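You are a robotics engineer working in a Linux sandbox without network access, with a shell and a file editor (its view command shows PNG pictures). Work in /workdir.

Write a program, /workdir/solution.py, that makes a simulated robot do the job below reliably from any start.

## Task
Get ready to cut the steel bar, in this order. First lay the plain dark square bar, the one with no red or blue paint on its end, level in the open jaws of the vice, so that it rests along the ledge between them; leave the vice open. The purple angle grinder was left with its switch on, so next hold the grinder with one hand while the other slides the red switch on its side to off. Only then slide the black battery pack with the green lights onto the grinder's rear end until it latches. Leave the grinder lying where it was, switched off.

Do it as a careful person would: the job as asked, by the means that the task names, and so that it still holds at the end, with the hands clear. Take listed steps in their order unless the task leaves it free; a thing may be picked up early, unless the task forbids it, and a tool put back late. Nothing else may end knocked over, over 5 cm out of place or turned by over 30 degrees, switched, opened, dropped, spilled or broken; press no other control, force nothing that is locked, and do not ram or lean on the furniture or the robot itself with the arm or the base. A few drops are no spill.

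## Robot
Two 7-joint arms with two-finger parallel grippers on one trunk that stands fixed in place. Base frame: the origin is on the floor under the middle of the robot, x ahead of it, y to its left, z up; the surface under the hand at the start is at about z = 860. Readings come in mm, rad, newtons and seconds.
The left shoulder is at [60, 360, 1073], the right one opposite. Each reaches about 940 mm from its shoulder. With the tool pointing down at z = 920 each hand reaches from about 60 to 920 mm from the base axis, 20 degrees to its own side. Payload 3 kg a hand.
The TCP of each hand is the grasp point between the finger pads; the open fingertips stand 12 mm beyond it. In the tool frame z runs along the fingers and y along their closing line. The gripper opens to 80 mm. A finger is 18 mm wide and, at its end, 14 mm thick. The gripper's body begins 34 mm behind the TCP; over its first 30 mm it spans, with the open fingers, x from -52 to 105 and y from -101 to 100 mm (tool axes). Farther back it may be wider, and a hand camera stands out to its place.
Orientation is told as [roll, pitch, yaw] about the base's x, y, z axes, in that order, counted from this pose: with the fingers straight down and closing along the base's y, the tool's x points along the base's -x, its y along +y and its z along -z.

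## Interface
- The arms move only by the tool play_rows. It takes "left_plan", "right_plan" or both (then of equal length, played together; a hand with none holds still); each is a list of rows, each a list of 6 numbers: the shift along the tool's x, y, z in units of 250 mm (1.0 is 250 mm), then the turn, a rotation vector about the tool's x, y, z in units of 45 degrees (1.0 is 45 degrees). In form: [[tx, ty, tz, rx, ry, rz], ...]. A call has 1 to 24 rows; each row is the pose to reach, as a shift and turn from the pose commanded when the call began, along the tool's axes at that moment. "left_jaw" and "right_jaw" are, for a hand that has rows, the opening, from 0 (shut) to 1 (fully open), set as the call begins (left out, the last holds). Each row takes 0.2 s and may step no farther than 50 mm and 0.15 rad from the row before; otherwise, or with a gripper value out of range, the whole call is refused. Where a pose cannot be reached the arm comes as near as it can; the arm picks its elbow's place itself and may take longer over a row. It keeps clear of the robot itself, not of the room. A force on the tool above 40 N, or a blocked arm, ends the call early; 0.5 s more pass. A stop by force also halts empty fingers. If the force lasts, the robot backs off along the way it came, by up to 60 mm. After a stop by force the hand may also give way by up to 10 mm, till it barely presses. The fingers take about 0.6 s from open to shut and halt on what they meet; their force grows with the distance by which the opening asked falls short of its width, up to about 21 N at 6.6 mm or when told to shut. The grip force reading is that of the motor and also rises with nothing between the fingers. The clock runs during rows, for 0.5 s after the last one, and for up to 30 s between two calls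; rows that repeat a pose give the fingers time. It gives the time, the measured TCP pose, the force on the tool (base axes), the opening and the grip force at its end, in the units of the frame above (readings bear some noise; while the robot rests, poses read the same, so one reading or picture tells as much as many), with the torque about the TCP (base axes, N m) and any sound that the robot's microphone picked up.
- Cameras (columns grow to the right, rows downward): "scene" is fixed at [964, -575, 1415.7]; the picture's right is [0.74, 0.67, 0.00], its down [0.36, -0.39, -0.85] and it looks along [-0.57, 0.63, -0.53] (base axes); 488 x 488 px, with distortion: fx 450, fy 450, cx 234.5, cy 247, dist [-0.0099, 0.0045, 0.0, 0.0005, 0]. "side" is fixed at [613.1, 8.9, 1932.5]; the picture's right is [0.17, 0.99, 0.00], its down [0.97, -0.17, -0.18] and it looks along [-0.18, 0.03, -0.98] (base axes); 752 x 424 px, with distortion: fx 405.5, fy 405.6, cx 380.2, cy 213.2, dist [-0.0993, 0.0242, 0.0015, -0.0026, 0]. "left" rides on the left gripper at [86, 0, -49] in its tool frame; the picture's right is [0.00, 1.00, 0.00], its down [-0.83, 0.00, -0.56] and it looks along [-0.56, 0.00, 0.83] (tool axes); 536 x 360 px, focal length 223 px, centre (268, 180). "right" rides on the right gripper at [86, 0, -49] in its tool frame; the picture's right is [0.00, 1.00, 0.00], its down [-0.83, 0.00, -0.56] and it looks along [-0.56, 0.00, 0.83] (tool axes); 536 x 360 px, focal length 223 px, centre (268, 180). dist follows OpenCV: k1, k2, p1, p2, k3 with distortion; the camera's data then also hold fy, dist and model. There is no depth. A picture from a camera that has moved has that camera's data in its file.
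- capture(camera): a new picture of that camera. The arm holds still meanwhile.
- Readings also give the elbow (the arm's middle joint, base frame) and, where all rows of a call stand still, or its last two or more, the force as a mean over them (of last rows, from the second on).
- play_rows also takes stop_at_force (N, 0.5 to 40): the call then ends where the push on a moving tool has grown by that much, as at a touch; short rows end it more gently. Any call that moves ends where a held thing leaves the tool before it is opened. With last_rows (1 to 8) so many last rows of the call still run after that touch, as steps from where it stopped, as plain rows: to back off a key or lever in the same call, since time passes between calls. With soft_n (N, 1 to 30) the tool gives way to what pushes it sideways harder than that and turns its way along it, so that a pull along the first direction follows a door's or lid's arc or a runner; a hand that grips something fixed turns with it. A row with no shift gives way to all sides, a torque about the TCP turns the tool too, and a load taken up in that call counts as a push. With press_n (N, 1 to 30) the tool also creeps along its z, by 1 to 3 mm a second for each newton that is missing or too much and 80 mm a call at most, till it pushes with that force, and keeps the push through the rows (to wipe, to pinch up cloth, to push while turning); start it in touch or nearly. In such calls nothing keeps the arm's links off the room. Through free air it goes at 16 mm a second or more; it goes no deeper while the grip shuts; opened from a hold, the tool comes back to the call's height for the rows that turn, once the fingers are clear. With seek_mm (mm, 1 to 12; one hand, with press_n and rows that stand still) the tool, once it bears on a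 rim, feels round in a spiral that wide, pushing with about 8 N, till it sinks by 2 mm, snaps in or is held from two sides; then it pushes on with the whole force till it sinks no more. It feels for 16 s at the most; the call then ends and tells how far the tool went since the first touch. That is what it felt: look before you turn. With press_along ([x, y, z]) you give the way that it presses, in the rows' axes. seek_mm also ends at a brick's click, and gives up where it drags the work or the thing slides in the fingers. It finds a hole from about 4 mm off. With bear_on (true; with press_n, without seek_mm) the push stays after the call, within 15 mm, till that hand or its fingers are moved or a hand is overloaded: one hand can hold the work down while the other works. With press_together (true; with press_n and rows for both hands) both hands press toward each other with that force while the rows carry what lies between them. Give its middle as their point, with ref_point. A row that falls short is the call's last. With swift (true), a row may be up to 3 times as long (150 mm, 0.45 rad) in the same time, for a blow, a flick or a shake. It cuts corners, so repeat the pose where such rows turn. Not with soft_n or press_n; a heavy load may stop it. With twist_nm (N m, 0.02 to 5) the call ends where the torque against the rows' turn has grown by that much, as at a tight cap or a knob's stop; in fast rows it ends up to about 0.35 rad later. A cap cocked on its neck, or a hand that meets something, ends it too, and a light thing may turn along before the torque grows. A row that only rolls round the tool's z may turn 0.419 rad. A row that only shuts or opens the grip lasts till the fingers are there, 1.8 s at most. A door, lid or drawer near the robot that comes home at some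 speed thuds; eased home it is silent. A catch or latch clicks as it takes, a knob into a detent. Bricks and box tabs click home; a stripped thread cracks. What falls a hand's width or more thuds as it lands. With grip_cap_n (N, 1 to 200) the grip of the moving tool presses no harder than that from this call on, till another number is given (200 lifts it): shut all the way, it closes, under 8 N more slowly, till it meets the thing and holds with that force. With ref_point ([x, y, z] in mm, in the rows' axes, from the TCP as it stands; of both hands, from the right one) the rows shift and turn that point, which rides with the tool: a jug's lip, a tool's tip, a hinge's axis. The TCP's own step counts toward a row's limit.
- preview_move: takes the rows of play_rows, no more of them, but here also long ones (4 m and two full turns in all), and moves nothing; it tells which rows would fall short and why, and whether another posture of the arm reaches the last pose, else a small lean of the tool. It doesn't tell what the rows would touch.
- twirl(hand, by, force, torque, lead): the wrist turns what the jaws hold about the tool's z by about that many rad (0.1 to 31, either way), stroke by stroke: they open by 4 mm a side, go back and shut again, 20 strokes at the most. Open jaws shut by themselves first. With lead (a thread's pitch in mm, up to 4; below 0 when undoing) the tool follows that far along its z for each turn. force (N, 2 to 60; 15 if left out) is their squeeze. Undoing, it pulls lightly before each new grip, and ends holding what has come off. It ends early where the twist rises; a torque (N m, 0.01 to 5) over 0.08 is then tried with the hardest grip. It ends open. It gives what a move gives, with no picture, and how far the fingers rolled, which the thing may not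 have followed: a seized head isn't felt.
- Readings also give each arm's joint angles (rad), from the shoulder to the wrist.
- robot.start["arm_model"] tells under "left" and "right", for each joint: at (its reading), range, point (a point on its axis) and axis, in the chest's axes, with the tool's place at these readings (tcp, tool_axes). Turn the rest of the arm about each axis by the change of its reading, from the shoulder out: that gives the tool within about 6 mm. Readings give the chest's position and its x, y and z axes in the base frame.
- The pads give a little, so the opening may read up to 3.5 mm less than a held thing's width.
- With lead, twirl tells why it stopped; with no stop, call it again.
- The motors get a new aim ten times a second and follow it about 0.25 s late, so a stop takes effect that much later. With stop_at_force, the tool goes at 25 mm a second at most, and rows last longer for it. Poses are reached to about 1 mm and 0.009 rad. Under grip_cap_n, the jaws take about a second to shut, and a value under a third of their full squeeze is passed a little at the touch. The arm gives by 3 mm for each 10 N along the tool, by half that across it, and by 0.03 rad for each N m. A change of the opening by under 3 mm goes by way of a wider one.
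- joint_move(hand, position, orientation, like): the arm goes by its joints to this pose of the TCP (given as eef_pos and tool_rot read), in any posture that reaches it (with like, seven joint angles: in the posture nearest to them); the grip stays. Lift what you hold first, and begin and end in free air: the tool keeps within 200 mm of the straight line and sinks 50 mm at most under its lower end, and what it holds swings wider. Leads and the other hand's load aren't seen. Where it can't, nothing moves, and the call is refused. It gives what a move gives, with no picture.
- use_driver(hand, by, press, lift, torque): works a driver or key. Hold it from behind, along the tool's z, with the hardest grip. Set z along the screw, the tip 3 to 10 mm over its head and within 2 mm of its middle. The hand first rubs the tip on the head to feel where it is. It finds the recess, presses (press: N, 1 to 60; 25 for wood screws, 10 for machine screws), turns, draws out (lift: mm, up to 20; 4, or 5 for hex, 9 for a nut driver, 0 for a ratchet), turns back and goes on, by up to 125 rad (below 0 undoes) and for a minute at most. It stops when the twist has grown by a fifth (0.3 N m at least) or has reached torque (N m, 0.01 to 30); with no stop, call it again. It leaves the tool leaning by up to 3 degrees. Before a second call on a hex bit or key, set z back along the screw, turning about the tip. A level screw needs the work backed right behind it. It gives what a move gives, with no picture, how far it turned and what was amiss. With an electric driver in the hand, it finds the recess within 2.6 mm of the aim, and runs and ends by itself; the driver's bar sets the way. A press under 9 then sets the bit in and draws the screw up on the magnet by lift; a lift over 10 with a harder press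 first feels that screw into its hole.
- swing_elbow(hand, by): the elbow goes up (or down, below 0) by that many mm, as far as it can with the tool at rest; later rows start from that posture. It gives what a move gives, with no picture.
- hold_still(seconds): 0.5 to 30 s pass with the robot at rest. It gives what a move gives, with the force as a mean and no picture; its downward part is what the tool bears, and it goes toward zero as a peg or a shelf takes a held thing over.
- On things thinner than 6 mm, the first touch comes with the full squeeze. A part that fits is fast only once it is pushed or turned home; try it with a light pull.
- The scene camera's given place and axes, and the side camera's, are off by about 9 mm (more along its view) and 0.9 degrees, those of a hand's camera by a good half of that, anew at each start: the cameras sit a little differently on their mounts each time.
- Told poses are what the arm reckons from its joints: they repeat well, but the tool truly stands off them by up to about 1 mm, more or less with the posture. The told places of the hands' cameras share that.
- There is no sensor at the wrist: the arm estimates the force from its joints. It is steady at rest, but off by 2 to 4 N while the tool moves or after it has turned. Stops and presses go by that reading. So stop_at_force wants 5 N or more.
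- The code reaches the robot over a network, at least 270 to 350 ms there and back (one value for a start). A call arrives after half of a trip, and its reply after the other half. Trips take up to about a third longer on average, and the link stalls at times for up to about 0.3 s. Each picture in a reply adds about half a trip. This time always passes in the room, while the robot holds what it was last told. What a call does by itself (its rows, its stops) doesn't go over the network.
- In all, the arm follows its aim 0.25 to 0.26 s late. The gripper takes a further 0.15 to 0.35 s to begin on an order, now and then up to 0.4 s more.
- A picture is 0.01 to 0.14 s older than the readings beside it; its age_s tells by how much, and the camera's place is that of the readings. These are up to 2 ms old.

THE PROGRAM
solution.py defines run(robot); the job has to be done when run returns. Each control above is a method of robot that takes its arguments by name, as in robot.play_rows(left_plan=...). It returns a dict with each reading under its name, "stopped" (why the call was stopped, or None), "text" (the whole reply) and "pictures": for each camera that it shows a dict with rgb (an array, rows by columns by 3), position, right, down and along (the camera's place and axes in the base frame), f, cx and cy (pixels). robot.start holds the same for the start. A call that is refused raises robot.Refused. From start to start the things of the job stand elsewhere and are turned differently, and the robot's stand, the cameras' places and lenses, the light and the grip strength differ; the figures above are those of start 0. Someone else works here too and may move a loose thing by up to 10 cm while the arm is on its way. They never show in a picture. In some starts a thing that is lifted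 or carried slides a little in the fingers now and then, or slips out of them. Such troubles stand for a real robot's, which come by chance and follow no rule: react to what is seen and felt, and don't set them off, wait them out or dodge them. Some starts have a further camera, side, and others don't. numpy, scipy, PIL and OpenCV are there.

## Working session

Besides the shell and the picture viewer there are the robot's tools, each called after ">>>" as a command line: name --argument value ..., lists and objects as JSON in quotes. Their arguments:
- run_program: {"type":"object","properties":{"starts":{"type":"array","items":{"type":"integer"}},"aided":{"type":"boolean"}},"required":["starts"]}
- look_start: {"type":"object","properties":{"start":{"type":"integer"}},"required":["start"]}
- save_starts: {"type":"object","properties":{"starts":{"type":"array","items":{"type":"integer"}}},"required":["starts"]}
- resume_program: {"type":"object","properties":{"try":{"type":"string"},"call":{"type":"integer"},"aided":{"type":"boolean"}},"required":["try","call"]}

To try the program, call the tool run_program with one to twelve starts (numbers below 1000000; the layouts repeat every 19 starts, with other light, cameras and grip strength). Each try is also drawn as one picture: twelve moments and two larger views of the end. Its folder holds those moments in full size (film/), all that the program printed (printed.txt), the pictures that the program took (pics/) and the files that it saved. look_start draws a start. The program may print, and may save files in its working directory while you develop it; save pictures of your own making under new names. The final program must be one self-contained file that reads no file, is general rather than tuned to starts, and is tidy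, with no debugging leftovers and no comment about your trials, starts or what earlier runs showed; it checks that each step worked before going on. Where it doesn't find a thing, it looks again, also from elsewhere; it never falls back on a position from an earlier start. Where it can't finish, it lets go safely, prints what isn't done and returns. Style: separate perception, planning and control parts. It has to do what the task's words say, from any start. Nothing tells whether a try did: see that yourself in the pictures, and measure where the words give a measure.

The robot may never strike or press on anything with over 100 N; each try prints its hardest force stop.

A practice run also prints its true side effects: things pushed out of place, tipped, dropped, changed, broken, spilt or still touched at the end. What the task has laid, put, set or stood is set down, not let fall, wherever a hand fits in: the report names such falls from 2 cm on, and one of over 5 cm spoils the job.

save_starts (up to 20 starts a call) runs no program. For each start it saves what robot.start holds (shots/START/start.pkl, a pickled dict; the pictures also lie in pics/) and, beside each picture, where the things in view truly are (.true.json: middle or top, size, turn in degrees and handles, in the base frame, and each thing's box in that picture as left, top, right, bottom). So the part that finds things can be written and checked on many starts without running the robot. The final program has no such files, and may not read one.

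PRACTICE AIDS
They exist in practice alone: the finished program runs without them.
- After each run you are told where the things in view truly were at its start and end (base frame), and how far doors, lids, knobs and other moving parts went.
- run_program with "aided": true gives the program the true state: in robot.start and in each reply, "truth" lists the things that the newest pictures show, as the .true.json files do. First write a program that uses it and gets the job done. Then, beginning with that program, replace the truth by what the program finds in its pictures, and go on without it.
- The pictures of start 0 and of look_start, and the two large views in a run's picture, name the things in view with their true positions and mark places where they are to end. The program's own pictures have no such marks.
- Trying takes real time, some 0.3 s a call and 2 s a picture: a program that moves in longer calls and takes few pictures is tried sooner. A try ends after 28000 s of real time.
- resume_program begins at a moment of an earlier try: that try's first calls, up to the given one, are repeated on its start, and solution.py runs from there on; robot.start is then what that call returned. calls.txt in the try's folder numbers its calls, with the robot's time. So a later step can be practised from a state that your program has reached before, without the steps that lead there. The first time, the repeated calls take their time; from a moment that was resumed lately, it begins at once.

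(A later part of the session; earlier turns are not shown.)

```bash
cd /workdir; cat p/30_percept.py; cat dev.py; cat suffix.py
```

```text
# ----------------------------------------------------------------------------------------------
# Perception
# ----------------------------------------------------------------------------------------------

BENCH_GUESS = 860
CHANNELS = ("light", "purple", "green", "red", "blue")


class Shot:
    """One picture from a hand's camera."""

    def __init__(self, eye, picture, opening):
        self.eye, self.focal = eye, picture["f"]
        self.centre = np.array([picture["cx"], picture["cy"]]) - 0.5
        self.told = frame(picture["position"], rigid([picture[k] for k in ("right", "down", "along")]))
        self.fingers = fingers(round(opening), slack=3)
        rgb = np.float32(picture["rgb"]) + 2
        cast = np.median((rgb / rgb.mean(2, keepdims=True)).reshape(-1, 3), 0)
        self.rgb = rgb / cast
        red, green, blue = cv2.GaussianBlur(self.rgb, (0, 0), 0.7).transpose(2, 0, 1)
        light = (red + green + blue) / 3 + 10
        hues = (np.minimum(red, blue) - green, green - np.maximum(red, blue),
                red - np.maximum(green, blue), blue - np.maximum(red, green))
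        self.looks = np.dstack([np.log(light)] + [np.clip(hue / light, 0, 1) for hue in hues])

    @property
    def pose(self):
        return shift(*-self.eye.offset) @ self.told @ self.eye.correction

    @property
    def tool(self):
        return shift(*-self.eye.offset) @ self.told @ shift(*-self.eye.mount) @ inverse(CAMERA)

    def project(self, points):
        local = apply(inverse(self.pose), points)
        return local[..., :2] / np.maximum(local[..., 2:], 1) * self.focal + self.centre

    def shows(self, points, others=()):
        """Which points lie in the picture and are hidden neither by fingers nor by other things."""
        pixels = self.project(points)
        seen = ((pixels > 3) & (pixels < np.array(self.rgb.shape[1::-1]) - 4)).all(1)
        for shape, pose in (Thing(self.fingers, self.tool), *others):
            back = inverse(pose)
            shares = shape.crossings(apply(back, self.pose[:3, 3]), apply(back, points[seen]))
            seen[seen] = shares.min(1) > 0.998
        return seen

    def sample(self, image, pixels):
        """The image's values at a table of pixel positions."""
        return cv2.remap(image, np.float32(pixels), None, cv2.INTER_LINEAR,
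                         borderMode=cv2.BORDER_REPLICATE)


class Eye:
    """A hand's camera. It learns from its own pictures how it sits on its mount."""

    def __init__(self):
        self.correction, self.offset, self.mount = np.eye(4), np.zeros(3), np.zeros(3)
        self.ties, self.views, self.matches = np.eye(6, 7) * np.repeat([0.3, 0.1], 3)[:, None], [], []
        self.sift = cv2.SIFT_create(1500, contrastThreshold=0.012, enable_precise_upscale=True)

    def take(self, picture, tool, opening):
        """Makes a shot of the picture, and ties its told place to the tool's own readings.

        The two differ by an offset in the base frame, and by a shift of the camera on its mount.
        """
        shot = Shot(self, picture, opening)
        self.ties = np.r_[self.ties, np.c_[np.eye(3), shot.told[:3, :3], (shot.told - tool @ CAMERA)[:3, 3]]]
        self.offset, self.mount = np.split(np.linalg.lstsq(self.ties[:, :6], self.ties[:, 6], None)[0], 2)
        return shot

    def learn(self, shot):
        """Matches the shot's features with those of the earlier shots."""
        grey = np.uint8(255 * np.clip(shot.rgb.mean(2) / 255, 0, 1) ** 0.7)
        keys, marks = self.sift.detectAndCompute(grey, None)
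        if len(keys) < 2:
            return
        pixels = np.array([key.pt for key in keys])
        rays = unit(np.c_[(pixels - shot.centre) / shot.focal, np.ones(len(keys))])
        free = shot.shows(apply(shot.pose, 300 * rays))
        rays, marks = rays[free], np.sqrt(marks / marks.sum(1, keepdims=True))[free]
        for k, (_, old_rays, old_marks) in enumerate(self.views):
            for best, *rest in cv2.BFMatcher().knnMatch(marks, old_marks, k=2):
                if rest and best.distance < 0.8 * rest[0].distance:
                    self.matches.append([len(self.views), k, *rays[best.queryIdx], *old_rays[best.trainIdx]])
        self.views.append((shot.told, rays, marks))

    def calibrate(self, focal):
        """Finds the correction under which matched rays meet, and gives the points where they do."""
        told = np.array([view[0] for view in self.views])

        def correction(x):
            return frame(x[:3], Rotation.from_rotvec(x[3:], degrees=True).as_matrix())

        def meet(x, matches):
            first, second = (told @ correction(x))[matches[:, :2].astype(int).T]
            a = np.einsum("nij,nj->ni", first[:, :3, :3], matches[:, 2:5])
            b = np.einsum("nij,nj->ni", second[:, :3, :3], matches[:, 5:])
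            across, base = np.cross(a, b), (second - first)[:, :3, 3]
            sine = np.linalg.norm(across, axis=1) + 1e-9
            depths = np.array([(np.cross(base, ray) * across).sum(1) / sine ** 2 for ray in (b, a)])
            miss = (base * across).sum(1) / sine / (np.hypot(*depths) + 1) * focal
            sound = (sine > 0.1) & (depths.min(0) > 60) & (depths.max(0) < 900)
            return miss, first[:, :3, 3] + a * depths[0, :, None] - self.offset, sound

        x, matches = np.zeros(6), np.array(self.matches).reshape(-1, 8)
        miss, points, sound = meet(x, matches)
        matches = matches[sound & (abs(miss) < 16) & (abs(points[:, 2] - BENCH_GUESS) < 150)]
        prior = 0.3 / np.repeat([6, 0.6], 3)
        for scale in (4, 1.5, 0.5, 0.3):
            x = least_squares(lambda x: np.r_[meet(x, matches)[0], x * prior], x,
                              loss="cauchy", f_scale=scale).x
        self.correction = correction(x)
        miss, points, _ = meet(x, matches)
        return points[abs(miss) < 0.7]


def commonest(values, width):
    """The place where the values lie thickest."""
    peak = values[np.argmax((abs(values[:, None] - values) < width).sum(1))]
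    return np.median(values[abs(values - peak) < 2 * width])


def contrast(steps, inner, outer):
    """How well changes of the looks, going outward, fit the edge between two tones: 0 to 1."""
    light, purple, green = steps[..., 0], steps[..., 1], steps[..., 2]
    inner, outer = inner[:, None], outer[:, None]
    fit = np.select(
        [inner == "green", inner == "purple", outer == "purple", (inner == "dark") & (outer == "bench")],
        [3 * green, -3 * purple + 0.3 * abs(light), 3 * purple + 0.3 * abs(light), light], abs(light))
    return np.clip(np.where(inner == "green", -fit, fit) / 0.3, 0, 1)


Edges = namedtuple("Edges", "points normals scale offsets weights")


def measure_edges(shape, pose, shot, others, reach):
    """The picture's edges within reach (px) of each contour point of the shape at this pose."""
    camera = shot.pose
    points, normals, inner, outer = shape.outline(apply(inverse(pose), camera[:3, 3]))
    points, normals = apply(pose, points), normals @ pose[:3, :3].T
    seen = shot.shows(points, others)
    if not seen.any():
        return None
    points, normals, inner, outer = points[seen], normals[seen], inner[seen], outer[seen]
    pixels = shot.project(points)
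    across = unit((normals @ camera[:3, :3])[:, :2])
    scale = ((shot.project(points + 0.1 * normals) - pixels) * across).sum(1) / 0.1
    places = np.arange(-reach - 2, reach + 2.1, 0.5)
    track = pixels[:, None] + places[:, None] * across[:, None]
    aside = across[:, None, ::-1] * [-1, 1]
    colours = sum(shot.sample(shot.rgb, track + k * aside) for k in (-1.2, 0, 1.2))
    looks = shot.sample(shot.looks[..., :3], track)
    slope = np.linalg.norm(colours[:, 5:-1] - colours[:, 1:-5], axis=2)
    slope += np.linalg.norm(colours[:, 4:-2] - colours[:, 2:-4], axis=2)
    before, peak, after = slope[:, :-2], slope[:, 1:-1], slope[:, 2:]
    offsets = places[4:-4] + 0.25 * (before - after) / np.minimum(before - 2 * peak + after, -1e-6)
    weights = contrast(looks[:, 7:-1] - looks[:, 1:-7], inner, outer) * (peak > before) * (peak >= after)
    return Edges(points, normals, scale, np.clip(offsets, -reach, reach), weights)


Fit = namedtuple("Fit", "pose quality count")
ON_BENCH = np.array([20, 20, 0.2, 0.1, 0.1, 10])
UNTURNED = np.array([20, 20, 0.2, 0.1, 0.1, 0.3])


def refine(shape, pose, shots, others=(), freedom=ON_BENCH, axes=np.eye(3), widths=(3, 1.5, 0.8, 0.6)):
    """Draws the shape's contours onto the pictures' edges.

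    The freedom tells how far the pose may be off, in shifts along and turns about the axes. The
    quality is the share of the contour that has found its edge.
    """
    basis = np.kron(np.diag([1, np.pi / 180]), axes) * freedom
    total = np.zeros(6)
    for width in widths:
        found = [measure_edges(shape, pose, shot, others, np.ceil(3 * width)) for shot in shots]
        found = [edges for edges in found if edges]
        if not found:
            return Fit(pose, 0.0, 0)
        points, normals, scale, offsets, weights = map(np.concatenate, zip(*found))
        pivot = apply(pose, shape.middle)
        rates = np.c_[normals, np.cross(points - pivot, normals)] @ basis * scale[:, None]
        step = np.zeros(6)
        for _ in range(8):
            pull = weights * np.exp(-0.5 * ((offsets - (rates @ step)[:, None]) / width) ** 2)
            pull /= (pull.sum(1, keepdims=True) + 0.15) * 4 * width ** 2
            system = rates.T * pull.sum(1) @ rates + np.eye(6)
            step = np.linalg.solve(system, rates.T @ (pull * offsets).sum(1) - total)
        total += step
        slide, spin = np.split(basis @ step, 2)
        pose = frame(pivot + slide, Rotation.from_rotvec(spin).as_matrix()) @ shift(*-pivot) @ pose
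    near = abs(offsets - (rates @ step)[:, None]) < np.maximum(1, 0.8 * scale)[:, None]
    return Fit(pose, (weights * near).max(1).mean(), len(points))


class Overview:
    """The shots' edges and colours, less the known things, as seen from straight above at any level."""

    CELL, LAYER = 4, 12

    def __init__(self, shots, bench, low, high, known=()):
        self.shots, self.bench, self.known, self.layers = shots, bench, known, {}
        self.grid = np.dstack(np.meshgrid(*[np.arange(a, b, self.CELL) for a, b in zip(low, high)]))

    def layer(self, index):
        if index not in self.layers:
            points = np.dstack([self.grid, np.full(self.grid.shape[:2], self.bench + index * self.LAYER)])
            total, weights = 0, 0.3
            for shot in self.shots:
                rays = unit(points - shot.pose[:3, 3])
                coarse = points[::3, ::3]
                seen = np.float32(shot.shows(coarse.reshape(-1, 3), self.known)).reshape(coarse.shape[:2])
                weight = cv2.resize(seen, points.shape[1::-1]) * np.float32(rays[..., 2:] ** 4)[..., 0]
                looks = shot.sample(shot.looks[..., :3], shot.project(points))
                gx, gy = (cv2.Sobel(looks[..., 0], -1, *order) / 4 for order in ((1, 0), (0, 1)))
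                size = np.hypot(gx, gy) + 1e-6
                gx, gy, strength = gx / size, gy / size, size / (size + 0.25)
                maps = np.dstack([gx, gy, gx * gx - gy * gy, 2 * gx * gy]) * strength[..., None]
                maps = np.dstack([maps, np.clip(looks[..., 1:] * 6 - 0.4, 0, 1)])
                total, weights = total + maps * weight[..., None], weights + weight[..., None]
            self.layers[index] = cv2.GaussianBlur(total / weights, (0, 0), 0.6).transpose(2, 0, 1).copy()
        return self.layers[index]

    def propose(self, shape, rest, count, sweep=360):
        """The likeliest poses of a shape that lies on the bench as in the pose at rest."""
        points, normals, inner, outer = shape.outline(apply(inverse(rest), (0, 0, 5000)))
        some = slice(None, None, len(points) // 110 + 1)
        points, normals = apply(rest, points)[some], (normals @ rest[:3, :3].T)[some]
        inner, outer, halves = inner[some], outer[some], np.int32(normals @ (0.5, 1, 0) > 0)
        margin = int(abs(np.hypot(*points[:, :2].T)).max() / self.CELL) + 3
        rows, columns = np.array(self.grid.shape[:2])
        levels = np.int32((points[:, 2] - 1) / self.LAYER)
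        layers = {k: np.pad(self.layer(k), ((0, 0), (margin, margin), (margin, margin))) for k in set(levels)}
        best, yaws = np.full((rows, columns), -np.inf), np.zeros((rows, columns))

        def window(level, place):
            column, row = np.rint(place[:2] / self.CELL).astype(int) + margin
            return layers[level][:, row:row + rows, column:column + columns]

        for yaw in np.arange(0, sweep, max(3, 110 // margin)):
            spin, sides = turn("z", yaw), np.zeros((2, rows, columns), np.float32)
            for point, normal, level, tone, behind, side in zip(
                    apply(spin, points), apply(spin, normals), levels, inner, outer, halves):
                (nx, ny, _), maps, score = np.float32(normal), window(level, point), sides[side]
                if tone == "dark" and behind == "bench":
                    score += nx * maps[0] + ny * maps[1]
                else:
                    score += (nx * nx - ny * ny) * maps[2] + 2 * nx * ny * maps[3]
                if tone in CHANNELS:
                    score += 2 * window(level, point - 4 * normal)[3 + CHANNELS.index(tone)]
            score = sides.min(0)
            yaws[score > best], best = yaw, np.maximum(best, score)
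        peaks = np.argwhere(best == cv2.dilate(best, np.ones((7, 7))))
        peaks = peaks[np.argsort(-best[tuple(peaks.T)])]
        poses = (shift(*self.grid[k], self.bench) @ turn("z", yaws[k]) @ rest for k in map(tuple, peaks))
        return list(islice((pose for pose in poses if gap([Thing(shape, pose)], self.known) > -12), count))


import pickle,time,sys,glob,os
exec(''.join(open(f).read() for f in sorted(glob.glob('/workdir/p/[0-9]*.py'))))
from mont import mont
np.set_printoptions(suppress=True,precision=2,linewidth=170)
def toolof(r,h): return frame(r[h+'_eef_pos'],Rotation.from_euler('xyz',r[h+'_tool_rot']).as_matrix())@DOWN
def load9(n):
    cache=f'/workdir/v/c9_{n}.pkl'
    S=pickle.load(open(f'/workdir/runs/009_start{n}/shots.pkl','rb')); st=pickle.load(open(f'/workdir/shots/{n}/start.pkl','rb'))
    eyes={h:Eye() for h in SIDES}; shots=[]; T={}
    for h in SIDES: eyes[h].take(st['pictures'][h],toolof(st,h),80)
    for r in S:
        h=r['side']; s=Shot(eyes[h],r['pictures'][h],80); s.tag=r['tag']; s.side=h; shots.append(s)
        for t in r['truth']: T[t['name']]=t
    if os.path.exists(cache): C=pickle.load(open(cache,'rb'))
    else:
        C={}
        for h in SIDES:
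            for s in shots:
                if s.side==h and s.tag=='survey': eyes[h].learn(s)
            pts=eyes[h].calibrate(222.9); C[h]=eyes[h].correction
            print(n,h,len(pts),'bench %.2f'%commonest(pts[:,2],2),C[h][:3,3],np.degrees(Rotation.from_matrix(C[h][:3,:3]).as_rotvec()))
        pickle.dump(C,open(cache,'wb'))
    for h in SIDES: eyes[h].correction=C[h]
    return shots,true_poses(T)
def true_poses(T):
    P={}
    if 'square steel bar' in T: t=T['square steel bar']; P['bar']=frame(t['centre'])@turn('z',t['yaw'])
    if 'vice ledge' in T: t=T['vice ledge']; P['vice']=frame(t['top'])@shift(z=-85)@turn('z',t['yaw']-90)
    if 'battery pack' in T: t=T['battery pack']; P['pack']=frame(t['centre'])@shift(z=0.5)@turn('z',t['yaw'])
    if 'angle grinder' in T: t=T['angle grinder']; P['grinder']=frame(t['centre'])@turn('z',t['yaw'])@shift(129.7,42.2,-48)
    return P
SH=dict(bar=BAR,vice=VICE,pack=PACK,grinder=GRINDER)
def draw(shot,things,sc=3,crop=True,others=(),gam=0.6):
    im=np.uint8(255*np.clip(shot.rgb[...,::-1]/255,0,1)**gam); im=cv2.resize(im,None,fx=sc,fy=sc,interpolation=cv2.INTER_CUBIC); A=[]
    for shape,pose in things:
        p,n,i,o=shape.outline(apply(inverse(pose),shot.pose[:3,3])); p=apply(pose,p); s=shot.shows(p,others)
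        px=(shot.project(p[s])+.5)*sc-.5; A.append(px)
        for q,t in zip(px,i[s]): cv2.circle(im,tuple(np.int32(np.rint(q))),1,dict(dark=(0,255,255),purple=(0,255,0),green=(0,0,255)).get(t,(255,128,0)),-1)
    A=np.vstack(A)
    if crop and len(A):
        lo=np.maximum(A.min(0)-30,0).astype(int); hi=(A.max(0)+30).astype(int); im=im[lo[1]:hi[1],lo[0]:hi[0]]
    return im
def err(a,b,sym=360):
    d=inverse(b)@a; return np.r_[d[:3,3],(heading(d)+sym/2)%sym-sym/2]

import ast,re
def layout(n):
    txt=open('tbl.txt').read().split('== ')[n+1].split('\n')[1:]
    T={}
    for l in txt:
        if '{' in l: k=l[:l.index('{')].strip(); T[k]=ast.literal_eval(l[l.index('{'):])
    return true_poses(T)
def desc(t): return np.r_[t[:3,3],Rotation.from_matrix((t@DOWN)[:3,:3]).as_euler('XYZ',degrees=True)].round()

def loadrun(d):
    D=pickle.load(open(glob.glob(f'/workdir/runs/{d}')[0]+'/shots.pkl','rb')); eyes={h:Eye() for h in SIDES}; out=[]
    for h in SIDES: eyes[h].correction,eyes[h].offset,m=(*D["eyes"][h],0)[:3]; eyes[h].mount=m if np.ndim(m) else np.array([0,0,m])
    for r in D['shots']:
        s=Shot(eyes[r['side']],dict(r['pic'],rgb=r['rgb']),r['opening']); s.r=r; s.true=true_poses(r['truth']); out.append(s)
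    return out
def scene_of(s):
    sc=Scene(); sc.poses=dict(s.r['poses']); sc.bench=s.r['bench']; return sc

import json
def loadpics(d,opening=80):
    """Shots rebuilt from a clean run's own pictures; gives the shots by number and the surveyed scene."""
    eyes={h:Eye() for h in SIDES}; S={}
    for f in sorted(glob.glob(f'/workdir/runs/{d}/pics/*.png')):
        n,h=os.path.basename(f)[:-4].split('_')
        if int(n) and h in SIDES:
            S[int(n)]=s=Shot(eyes[h],dict(json.load(open(f[:-3]+'json')),rgb=cv2.imread(f)[...,::-1]),opening); s.side=h
    cache=f'/workdir/v/lp_{d}.pkl'; sc=Scene()
    if not os.path.exists(cache):
        sv=list(S.values())[:18]; pts=[]
        for h in SIDES:
            for s in sv:
                if s.side==h: eyes[h].learn(s)
            pts.append(eyes[h].calibrate(222.9))
        sc.map_bench(sv,np.vstack(pts))
        pickle.dump(({h:e.correction for h,e in eyes.items()},sc.__dict__),open(cache,'wb'))
    C,sc.__dict__=pickle.load(open(cache,'rb'))
    for h in SIDES: eyes[h].correction=C[h]
    return S,sc

# ---- DEV ----
import pickle as _pk, time as _tm, traceback as _tb
_L=[]; _T={}; _SH=[]; _S={'t':0}
np.set_printoptions(suppress=True,precision=1,linewidth=200)
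def _log(*a): _L.append('%6.1f '%_S['t']+' '.join(str(x) for x in a))
def _true(name):
    try:
        if name=='bar': t=_T['square steel bar']; return frame(t['centre'])@turn('z',t['yaw'])
        if name=='vice': t=_T['vice ledge']; return frame(t['top'])@shift(z=-85)@turn('z',t['yaw']-90)
        if name=='pack': t=_T['battery pack']; return frame(t['centre'])@shift(z=0.5)@turn('z',t['yaw'])
        if name=='grinder': t=_T['angle grinder']; return frame(t['centre'])@turn('z',t['yaw'])@shift(129.7,42.2,-48)
    except KeyError: return None
def _err(name,p):
    t=_true(name)
    if t is None or p is None: return ''
    d=inverse(t)@p; s=180 if name=='bar' else 360
    return 'err %s'%np.r_[d[:3,3],(heading(d)+s/2)%s-s/2]
def _d(p): return np.r_[p[:3,3],np.degrees(Rotation.from_matrix((p@DOWN)[:3,:3]).as_euler('xyz'))]
class _Proxy:
    def __init__(s,r): s.r=r; s.start=r.start; s.Refused=r.Refused; s.n=0; s.note(r.start)
    def note(s,r):
        _S['t']=r.get('time_s') or _S['t']
        for t in r.get('truth') or []:
            o=_T.get(t['name'])
            if o and 'centre' in t and t['name'] in('square steel bar','battery pack','angle grinder') and np.linalg.norm(np.subtract(t['centre'],o['centre']))>2.5: _log('   TRUTH',{k:v for k,v in t.items() if k in('name','centre','yaw','tilt')})
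            if o and t['name']=='grinder switch' and abs(t['now']-o['now'])>.3: _log('   TRUTH switch',t['now'])
            _T[t['name']]=t
    def __getattr__(s,k):
        def f(**a):
            s.n+=1
            try: r=getattr(s.r,k)(**a)
            except s.Refused as e: _log(s.n,k,'REFUSED',e); raise
            s.note(r)
            if k=='capture': _log(s.n,'capture',a['camera'],'#%d'%len(_SH)); return r
            h=a.get('hand') or ('left' if 'left_plan' in a else 'right')
            p=frame(r[h+'_eef_pos'],Rotation.from_euler('xyz',r[h+'_tool_rot']).as_matrix())@DOWN
            ex=''
            if k=='joint_move': ex='dq %.2f'%abs(np.array(r[h+'_joint angles'])-a['like']).max()
            else: ex='n%d g%s'%(len(a[h+'_plan']),a.get('stop_at_force','-'))+(' jaw %.2f'%a[h+'_jaw'] if h+'_jaw' in a else '')
            _log(s.n,k[:4],h[0],_d(p),'F',np.array(r[h+'_contact_force']),'w',r[h+'_grip_width'],ex,(r['stopped'] or '')[:150],r.get('heard') or '')
            return r
        return f
def _wrap(cls,name,after):
    old=getattr(cls,name) if cls else globals()[name]
    def f(*a,**k):
        t=_tm.process_time(); r=old(*a,**k); m=after(r,*a,**k)
        if m is not None: _log('  ',name,*m,'(%.1fs)'%(_tm.process_time()-t))
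        return r
    setattr(cls,name,staticmethod(f) if isinstance(cls.__dict__[name],staticmethod) else f) if cls else globals().__setitem__(name,f)
_Q=[]
def _look(r,h): _SH.append(dict(rgb=h._pic['rgb'],pic={k:v for k,v in h._pic.items() if k!='rgb'},side=h.side,opening=float(h.opening),pose=h.pose,load=h.load and (h.load.name,h.load.grasp.tool),poses=dict(_S['job'].scene.poses),bench=_S['job'].scene.bench,truth=dict(_T),other=(_S['job'].other(h).pose,float(_S['job'].other(h).opening))))
_take=Eye.take
def _tk(self,picture,*a):
    for h in _S['job'].hands.values():
        if h.eye is self: h._pic=picture
    return _take(self,picture,*a)
Eye.take=_tk
_wrap(Hand,'look',_look)
_wrap(Scene,'fit',lambda r,*a,**k:_Q.append(round(float(r.quality),2)))
def _pick(r,sc,name,*a,**k):
    q=sorted(_Q,reverse=True)[:4]; _Q.clear(); p=sc.poses.get(name)
    return name,r,q,p is not None and _d(p@DOWN),_err(name,p)
_wrap(Scene,'pick',_pick); _wrap(Scene,'track',_pick)
_wrap(Scene,'map_bench',lambda r,sc,*a:('bench %.1f'%sc.bench,))
_wrap(Scene,'on_ledge',lambda r,*a:(r,) if r else None)
_wrap(Planner,'righting',lambda r,*a:(r and (r[0],_d(r[1].tool),_d(r[2]@DOWN)),))
_wrap(Scene,'shows_pack_fitted',lambda r,sc,*a:(r,_d(inverse(sc.poses['grinder']@PACK_HOME)@sc.poses['pack']@DOWN)))
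_wrap(None,'pack_in_hand',lambda r,g,shot,*a:(None if r is None else _d(inverse(g)@r@DOWN),'' if r is None else _err('pack',shot.tool@inverse(r))))
_wrap(None,'switch_place',lambda r,*a:(r,))
_wrap(Planner,'transfer',lambda r,pl,name,*a,**k:r and (name,r[0],_d(r[1].tool),r[2]))
_wrap(Planner,'dragging',lambda r,pl,name,*a:(name,r and (r[0],_d(r[1].tool)),))
_wrap(Planner,'switching',lambda r,*a:(r and (r[0],r[1].width,_d(r[1].tool),_d(r[2])),))
_init=Job.__init__
def _ini(self,robot): _S['job']=self; _init(self,robot)
Job.__init__=_ini
_print=print
def print(*a): _log('PRINT',*a); _print(*[str(x)[:90] for x in a])
_run=run
def run(robot):
    try: _run(_Proxy(robot))
    except Exception: _log(_tb.format_exc()); _print('EXC',_tb.format_exc()[-300:])
    import resource; _L.insert(0,'maxrss %d cpu %d'%(resource.getrusage(0).ru_maxrss//1024,_tm.process_time()))
    open('log.txt','w').write('\n'.join(_L)+'\n')
    _pk.dump(dict(shots=_SH,eyes={k:(h.eye.correction,h.eye.offset,h.eye.mount) for k,h in _S['job'].hands.items()}),open('shots.pkl','wb'))
```

```bash
cd /workdir; cat p/00_head.py p/10_shapes.py p/20_models.py; grep -h "pack_in_hand" runs/03[0-9]_start*/log.txt | cut -c1-120 | head -80
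```

```text
"""Get ready to cut the steel bar: bar into the vice, grinder switched off, battery pack on.

Lengths are in mm, and angles in degrees where nothing else is said. A pose is a 4 x 4 matrix.
The parts, in order: geometry, models of the things, perception, planning, control, the job.
"""
from collections import namedtuple
from functools import cache
from itertools import chain, islice, product

import cv2
import numpy as np
from scipy.optimize import least_squares
from scipy.spatial.transform import Rotation

SIDES = {"left": 1, "right": -1}


class GiveUp(Exception):
    """The job cannot be taken any further."""


class Retry(Exception):
    """An attempt at a step went wrong in a way that a fresh attempt may mend."""
    blame = 0.5


class NoWay(Retry):
    """The arm cannot make a move, so a fresh attempt needs another plan."""
    blame = np.inf


class Slip(Retry):
    """The load has slid in the fingers or out of them, which may happen with any plan."""
    blame = 0.1


# ----------------------------------------------------------------------------------------------
# Geometry
# ----------------------------------------------------------------------------------------------

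def frame(position=(0, 0, 0), rotation=np.eye(3)):
    pose = np.eye(4)
    pose[:3, :3], pose[:3, 3] = rotation, position
    return pose


def shift(x=0, y=0, z=0):
    return frame((x, y, z))


def above(pose, height):
    return shift(z=height) @ pose


def turn(axes, *angles):
    """Turns about the named axes, each one about the axes that the turns before it left."""
    pose = np.eye(4)
    for axis, angle in zip(axes, angles):
        pose = pose @ frame(rotation=Rotation.from_euler(axis, angle, degrees=True).as_matrix())
    return pose


def inverse(pose):
    return frame(-pose[:3, 3] @ pose[:3, :3], pose[:3, :3].T)


def apply(pose, points):
    return np.asarray(points, float) @ pose[:3, :3].T + pose[:3, 3]


def unit(vectors):
    return vectors / np.maximum(np.linalg.norm(vectors, axis=-1, keepdims=True), 1e-9)


def heading(pose):
    return np.degrees(np.arctan2(pose[1, 0], pose[0, 0]))


def difference(a, b):
    """The distance and the angle between two poses."""
    angle = Rotation.from_matrix(a[:3, :3].T @ b[:3, :3]).magnitude()
    return np.linalg.norm(a[:3, 3] - b[:3, 3]), np.degrees(angle)


def line(start, end, step, angle_step):
    """Poses on the straight way to the end, without the start, no farther apart than the steps."""
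    distance, angle = difference(start, end)
    count = max(1, int(np.ceil(max(distance / step, angle / angle_step))))
    spin = Rotation.from_matrix(start[:3, :3].T @ end[:3, :3]).as_rotvec()
    return [frame(start[:3, 3] + share * (end - start)[:3, 3],
                  start[:3, :3] @ Rotation.from_rotvec(share * spin).as_matrix())
            for share in np.arange(1, count + 1) / count]


def rigid(axes):
    """The rotation matrix nearest to three rounded axes."""
    u, _, v = np.linalg.svd(np.array(axes, float).T)
    return u @ v


DOWN = turn("y", 180)

Part = namedtuple("Part", "planes edges rounding tone")


def prism(corners, span, axis, rounding, tone):
    """A convex outline drawn out along an axis; the rounding is added all round it."""
    corners = np.c_[corners, np.zeros(len(corners))]
    up = np.array([0, 0, 1.0])
    normals = unit(np.cross(np.roll(corners, -1, 0) - corners, up))
    planes = [np.r_[-up, -span[0]], np.r_[up, span[1]]]
    edges = []
    for k, corner in enumerate(corners):
        planes.append(np.r_[normals[k], normals[k] @ corner])
        edges.append([corner + span[0] * up, corner + span[1] * up, normals[k - 1], normals[k]])
        for level, lid in zip(span, (-up, up)):
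            edges.append([corners[k - 1] + level * up, corner + level * up, normals[k - 1], lid])
    planes, roll = np.array(planes), "zxy".index(axis)
    planes = np.c_[np.roll(planes[:, :3], roll, 1), planes[:, 3] + rounding]
    return Part(planes, np.roll(edges, roll, 2), rounding, tone)


def box(x, y, z, tone="any", rounding=0):
    (x0, x1), (y0, y1), z = np.sort([x, y, z]) + [rounding, -rounding]
    return prism([(x0, y0), (x1, y0), (x1, y1), (x0, y1)], z, "z", rounding, tone)


def rod(axis, span, centre, radius, tone="any", rounding=0):
    """A cylinder; its centre is given in the two axes that follow its own in x, y, z, x, y."""
    angles = np.linspace(0, 2 * np.pi, 24 if radius > 14 else 10, endpoint=False)
    corners = centre + (radius - rounding) * np.c_[np.cos(angles), np.sin(angles)]
    return prism(corners, np.add(span, [rounding, -rounding]), axis, rounding, tone)


def moved(part, pose):
    normals = part.planes[:, :3] @ pose[:3, :3].T
    edges = np.concatenate([apply(pose, part.edges[:, :2]), part.edges[:, 2:] @ pose[:3, :3].T], 1)
    return part._replace(planes=np.c_[normals, part.planes[:, 3] + normals @ pose[:3, 3]], edges=edges)


class Shape:
    """A rigid thing made of convex parts, with samples along their edges."""

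    def __init__(self, *parts, spacing=4.0):
        self.tones = np.array([part.tone for part in parts])
        self.planes = np.vstack([part.planes for part in parts])
        self.firsts = np.cumsum([0] + [len(part.planes) for part in parts[:-1]])
        edges = np.vstack([part.edges for part in parts])
        owners = np.repeat(np.arange(len(parts)), [len(part.edges) for part in parts])
        lengths = np.linalg.norm(edges[:, 1] - edges[:, 0], axis=1)
        counts = np.ceil(lengths / spacing).astype(int)
        shares = np.concatenate([(np.arange(count) + 0.5) / count for count in counts])[:, None]
        start, end, *self.faces = np.repeat(edges, counts, 0).transpose(1, 0, 2)
        self.points, self.along = start + shares * (end - start), unit(end - start)
        self.owners = np.repeat(owners, counts)
        self.rounding = np.array([part.rounding for part in parts])[self.owners, None]
        self.rim = self.points + self.rounding * unit(self.faces[0] + self.faces[1])
        self.middle = (self.rim.min(0) + self.rim.max(0)) / 2
        self.radius = np.linalg.norm(self.rim - self.middle, axis=1).max() + spacing

    def bottom(self, pose):
        """The height of the shape's lowest point at this pose."""
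        return (apply(pose, self.points)[:, 2:] - self.rounding).min()

    def resting(self, orientation, level=0):
        """The pose with this orientation at which the shape rests on the level."""
        return above(orientation, level - self.bottom(orientation))

    def distance(self, points):
        """How far each point lies outside the shape, at least."""
        heights = points @ self.planes[:, :3].T - self.planes[:, 3]
        return np.maximum.reduceat(heights, self.firsts, axis=1).min(1)

    def crossings(self, eye, points):
        """Where the ray to each point enters each part: 0 at the eye, 1 at the point, else inf."""
        start = self.planes[:, :3] @ eye - self.planes[:, 3] + 0.3
        rate = (points - eye) @ self.planes[:, :3].T + 1e-9
        share = -start / rate
        enter = np.maximum.reduceat(np.where(rate < 0, share, 0), self.firsts, axis=1)
        leave = np.minimum.reduceat(np.where(rate > 0, share, np.inf), self.firsts, axis=1)
        return np.where(enter < leave, enter, np.inf)

    def outline(self, eye):
        """The contours seen from the eye: points, outward normals, and the tones on either side."""
        rays = self.points - eye
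        facing = [(rays * face).sum(1) < 0 for face in self.faces]
        across = np.cross(self.along, unit(rays))
        on = (facing[0] != facing[1]) & (np.linalg.norm(across, axis=1) > 0.4)
        normals = unit(across[on])
        normals *= np.sign((normals * (self.faces[0] + self.faces[1])[on]).sum(1, keepdims=True))
        points, owners = self.points[on] + self.rounding[on] * normals, self.owners[on]
        shares = self.crossings(eye, points + 0.8 * normals)
        shares[np.arange(len(points)), owners] = np.inf
        nearest = shares.min(1)
        inner = self.tones[owners]
        outer = np.where(np.isinf(nearest), "bench", self.tones[shares.argmin(1)])
        seen = (nearest > 1 - 1.5 / np.linalg.norm(rays[on], axis=1)) & (inner != "bulk")
        seen &= (inner != outer) | (inner == "any")
        return points[seen], normals[seen], inner[seen], outer[seen]


Thing = namedtuple("Thing", "shape pose")


def gap(firsts, seconds, least=30):
    """The distance between two groups of things, as far as it is under the least."""
    for pair in product(firsts, seconds):
        for one, other in (pair, pair[::-1]):
            points = apply(inverse(other.pose) @ one.pose, one.shape.rim)
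            near = points[np.linalg.norm(points - other.shape.middle, axis=1) < other.shape.radius + least]
            least = other.shape.distance(near).min(initial=least) if len(near) else least
    return least


# ----------------------------------------------------------------------------------------------
# Models of the things. A part's tone tells how it looks; "bulk" is room that a part may take up.
# ----------------------------------------------------------------------------------------------

# The bar: its origin is its middle, and x runs along it.
BAR_LENGTH, BAR_WIDTH = 220, 12
BAR = Shape(box((-110, 110), (-6, 6), (-6, 6), "dark"))
RAISED_BAR = Shape(box((-110, 110), (-6, 6), (-6, 6)))
BAR_CORE = Shape(box((-105, 105), (-0.5, 0.5), (-0.5, 0.5)))
BAR_LINE = Shape(box((-260, 260), (-6, 6), (-6, 6)))

# The vice: its origin is on the bench under the middle of the ledge, and x runs toward the screw.
LEDGE_TOP, GAP_MIDDLE, GAP_WIDTH, JAW_END = 85, 3, 30, 50
BOLTS = list(product((-33, 108.5), (-63, 63)))
VICE = Shape(
    box((-56, 137), (-74.5, 74.5), (0, 13), "dark", 2),
    box((-50, -19), (-50, 50), (13, 94), "any", 3),
    box((-19, -12), (-50, 50), (60, 95)),
    box((-12, 12), (-50, 50), (25, LEDGE_TOP)),
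    box((18.5, 44), (-50, 50), (85.5, 95)),
    box((44, 77.5), (-50, 50), (30, 95), "any", 4),
    box((-12, 139), (-39.5, 39.5), (13, 25)),
    box((117, 137.5), (-24, 24), (25, 76.5), "any", 6),
    rod("x", (77, 187), (0, 56), 8.5),
    rod("x", (187, 211), (0, 56), 12),
    moved(rod("y", (-60, 60), (0, 0), 9, "bulk"), shift(200, 0, 56) @ turn("x", 24)),
    *[rod("z", (13, 21), centre, 9) for centre in BOLTS])
BAR_HOME = shift(GAP_MIDDLE, 0, LEDGE_TOP + BAR_WIDTH / 2) @ turn("z", 90)

# The grinder, lying disc up: its origin is on the bench under the disc, x runs toward the head
# and the switch is on the side of -y. The pack slides down the rear of the foot, between rails.
FOOT_MIDDLE, FOOT_WIDTH, FOOT_DEPTH, FOOT_TOP, RAIL_TOP = -232, 74, 20, 85, 74
HANDLE_GRIP, HANDLE_WIDTH, AXIS_LEVEL = -120, 31, 36
SWITCH_ON, SWITCH_OFF, SWITCH_LENGTH, SWITCH_SIDE, RIDGE = -95, -107, 30, -34.5, -92
GRINDER = Shape(
    box((-241.7, -222.3), (-36.8, 36.8), (1, 84.5), "purple", 5),
    box((-248.5, -241.7), (31.7, 36.7), (7, RAIL_TOP), "dark"),
    box((-248.5, -241.7), (-36.7, -31.7), (7, RAIL_TOP), "dark"),
    box((-294, -241.7), (-34, 34), (1, 6), "dark", 1),
    rod("x", (-222.3, -210), (0, 35), 26, "purple"),
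    rod("x", (-210, -141), (0, 35), 27, "dark"),
    rod("x", (-141, -126), (0, 35), 27.5, "purple"),
    rod("x", (-126, -50), (0, 35), 31, "purple"),
    rod("z", (0, 80), (0, 0), 36, "bulk"),
    rod("z", (82, 85), (0, 0), 62.5, "dark"),
    rod("z", (85, 85.5), (0, 0), 44.5),
    *[moved(box((62, 69), (-19, 19), (72, 96), "bulk"), turn("z", a)) for a in range(125, 300, 32)],
    rod("y", (-146, -54), (36.5, 0), 15.5, "dark"),
    rod("y", (-54, -46), (36.5, 0), 25, "bulk"))

# The battery pack: its origin is its middle, x runs out of its slide plate and z out of its lights.
PACK_SIZE, PLATE_END, LIGHTS, PACK_WEIGHT = np.array([52, 72, 105]), -50, (-7.8, -6.1, 53.3), 6
PACK = Shape(
    box((-25.2, 19.8), (-35.6, 35.6), (-52.2, 53), "dark", 7),
    box((15, 26), (-30, 30), (PLATE_END, 45.5), "any", 3),
    box((19.8, 20), (-30, 30), (PLATE_END, 45.5)),
    box((-31.5, -25), (-15, 15), (35.5, 48.5), "purple"),
    box((-10.5, -5), (-16.2, 4), (52, 53.3), "green"))
TAB_POINTS = [*product([-31.5], (-10, 0, 10), (39, 45)), *product([-29], (-15, 15), (39, 45)),
              *product([-29], (-10, 0, 10), (35.5, 48.5))]
LIGHT_POINTS = list(product((-11, -8, -5), (-14, -6, 2), [53.3]))
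PACK_HOME = shift(-270.5, 0, 61)
PACK_FACES = [turn("x", angle) for angle in (0, 90, 180, 270)] + [turn("y", 90), turn("y", -86)]
PACK_TWINS = [shift(-2.7) @ turn(axis, 180) @ shift(2.7) for axis in "xyz"]

SHAPES = {"vice": VICE, "grinder": GRINDER, "pack": PACK, "bar": BAR}

# The hand, in the tool's frame.
FULL_OPENING, FINGER_REACH, FINGER_WIDTH, FINGER_THICKNESS = 80, 12, 18, 14
CAMERA = frame((86, 0, -49.1), rigid([(0, 1, 0), (-0.827, 0, -0.562), (-0.562, 0, 0.827)]))
PALM = Shape(
    box((-22, 22), (-103, 103), (-125, -34), "bulk", 4),
    box((-20, 20), (0, 95), (-155, -110), "bulk", 8),
    box((-53, -30), (-17, 17), (-80, -45), "bulk"),
    box((70, 107), (-16, 16), (-80, -50), "bulk", 4),
    box((20, 80), (-6, 6), (-98, -70), "bulk"),
    box((-46, 46), (-46, 46), (-260, -105), "bulk", 30), spacing=9)


@cache
def fingers(opening, slack=0):
    steps = ((9, (0, 14), (-5, FINGER_REACH)), (10, (6, 20), (-13, -5)), (11, (8, 26), (-34, -13)))
    grow = np.array([-slack, slack])
    return Shape(*[box(grow + (-x, x), side * (opening / 2 + grow + y), grow + z, "bulk")
                   for side in (-1, 1) for x, y, z in steps], spacing=6)


 692.0    pack_in_hand [-0.4 -1.  -0.1  0.1  0.4 -0.5] err [-0.2  0.4 -0.8 -0.4] (0.0s)
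 776.6    pack_in_hand [ 0.5 -0.2  1.   0.1 -1.  -0.1] err [-0.2  0.  -0.3 -0.6] (2.9s)
 788.2    pack_in_hand [ 0.7 -0.3  0.9  0.1 -1.4 -0.2] err [-0.1  0.  -0.8 -0.5] (3.4s)
 881.0    pack_in_hand [ 0.1  0.2  0.2 -0.1  0.   0.1] err [-0.  -0.1 -1.6  0.3] (0.0s)
 886.9    pack_in_hand [ 0.1  0.2  0.2 -0.   0.  -0. ] err [-0.7 -0.2 -1.2 -0.3] (0.0s)
 223.3    pack_in_hand [-0.2 -0.1  0.2  0.  -0.2  0. ] err [-0.7  0.2 -0.3 -0.1] (0.0s)
 228.6    pack_in_hand [-0.2 -0.1  0.1 -0.1 -0.1  0. ] err [-1.4 -0.3 -0.4  0.1] (0.0s)
 310.7    pack_in_hand [-0.5  0.6 -0.8  0.1  0.4  0. ] err [ 0.5 -0.3 -0.4  0. ] (0.0s)
 316.4    pack_in_hand [-0.6  0.5  0.5 -0.   0.1  0.1] err [0.4 0.5 1.1 0.6] (0.0s)
 223.9    pack_in_hand [-0.1  0.5 -0.5 -0.   0.3 -0. ] err [-1.   0.6 -1.2 -0.1] (0.0s)
 228.2    pack_in_hand [ 0.   0.4  0.4  0.  -0.   0.1] err [-0.8  0.1  0.5 -0.1] (0.0s)
 284.8    pack_in_hand [ 0.   0.1  0.3  0.   0.1 -0. ] err [-0.3 -0.4 -0.4 -0.3] (0.0s)
 289.7    pack_in_hand [ 0.5  0.2  0.5  0.3 -0.5  0.1] err [-0.7  0.5 -0.2  0.1] (0.0s)
 227.6    pack_in_hand [ -4.3  -0.6 -31.2  -0.5   1.9  -0. ] err [ 1.7  0.1 -0.  -0.4] (4.5s)
 327.6    pack_in_hand [-0.6  0.4  0.6  0.1  0.   0.1] err [-0.1  0.6 -0.4 -0.5] (0.0s)
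 333.7    pack_in_hand [-0.8  0.3  0.8  0.1  0.3  0. ] err [ 0.8  0.4 -0.1  0.1] (0.0s)
 199.2    pack_in_hand [-3.1 -0.4  2.5 -0.1  0.8 -0.1] err [ 0.7 -0.6  3.1 -0. ] (4.4s)
 209.6    pack_in_hand [ 3.4  0.4 -3.1  0.1 -0.6  0.1] err [-1.4  0.6 -1.  -0.3] (0.0s)
 226.7    pack_in_hand [-0.   0.2 -1.5 -0.1  0.6  0. ] err [-0.4  0.4 -2.7  0. ] (0.0s)
 231.8    pack_in_hand [ 0.2  0.3 -1.5 -0.1  0.5  0.1] err [-1.2  0.9 -2.5  0.2] (0.0s)
 222.1    pack_in_hand [-0.2  0.   0.1  0.   0.1 -0. ] err [ 0.4 -0.7 -0.4 -0. ] (0.0s)
 227.7    pack_in_hand [-0.2  0.1  0.1 -0.  -0.  -0. ] err [ 0.5 -0.3 -0.5 -0.2] (0.0s)
 220.9    pack_in_hand [ 0.  -0.5  0.4  0.1 -0.2 -0.1] err [ 0.5 -0.7 -0.9 -0.2] (0.0s)
 225.5    pack_in_hand [-0.  -0.5  0.6 -0.   0.1 -0.1] err [ 0.1 -0.8 -0.4 -0.2] (0.0s)
 214.7    pack_in_hand [-1.  -0.2  2.5  0.1  5.2 -0.2] err [-5.8  1.3  3.3  0.3] (0.0s)
 219.2    pack_in_hand [-0.4 -0.1 -0.1  0.  -0.7 -0. ] err [-5.8  0.7  1.9  0.7] (0.0s)
 266.5    pack_in_hand [-0.3 -0.1 -0.4 -0.  -1.3 -0.1] err [-4.9  1.1  2.2  0.1] (0.0s)
 311.3    pack_in_hand [-0.5  0.  -0.2  0.2 -1.  -0. ] err [-5.4  0.8  1.8  0.7] (0.0s)
 357.1    pack_in_hand [-0.5 -0.1  0.6  0.1  1.4 -0.1] err [-7.2  1.4  3.2  0.3] (0.0s)
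 451.9    pack_in_hand [-0.2 -0.2 -0.9 -0.1  0.5  0. ] err [-0.3 -0.2 -1.1  0.1] (0.0s)
 456.1    pack_in_hand [-0.1 -0.2 -0.9 -0.   0.5  0. ] err [-0.5  0.3 -1.   0.2] (0.0s)
```

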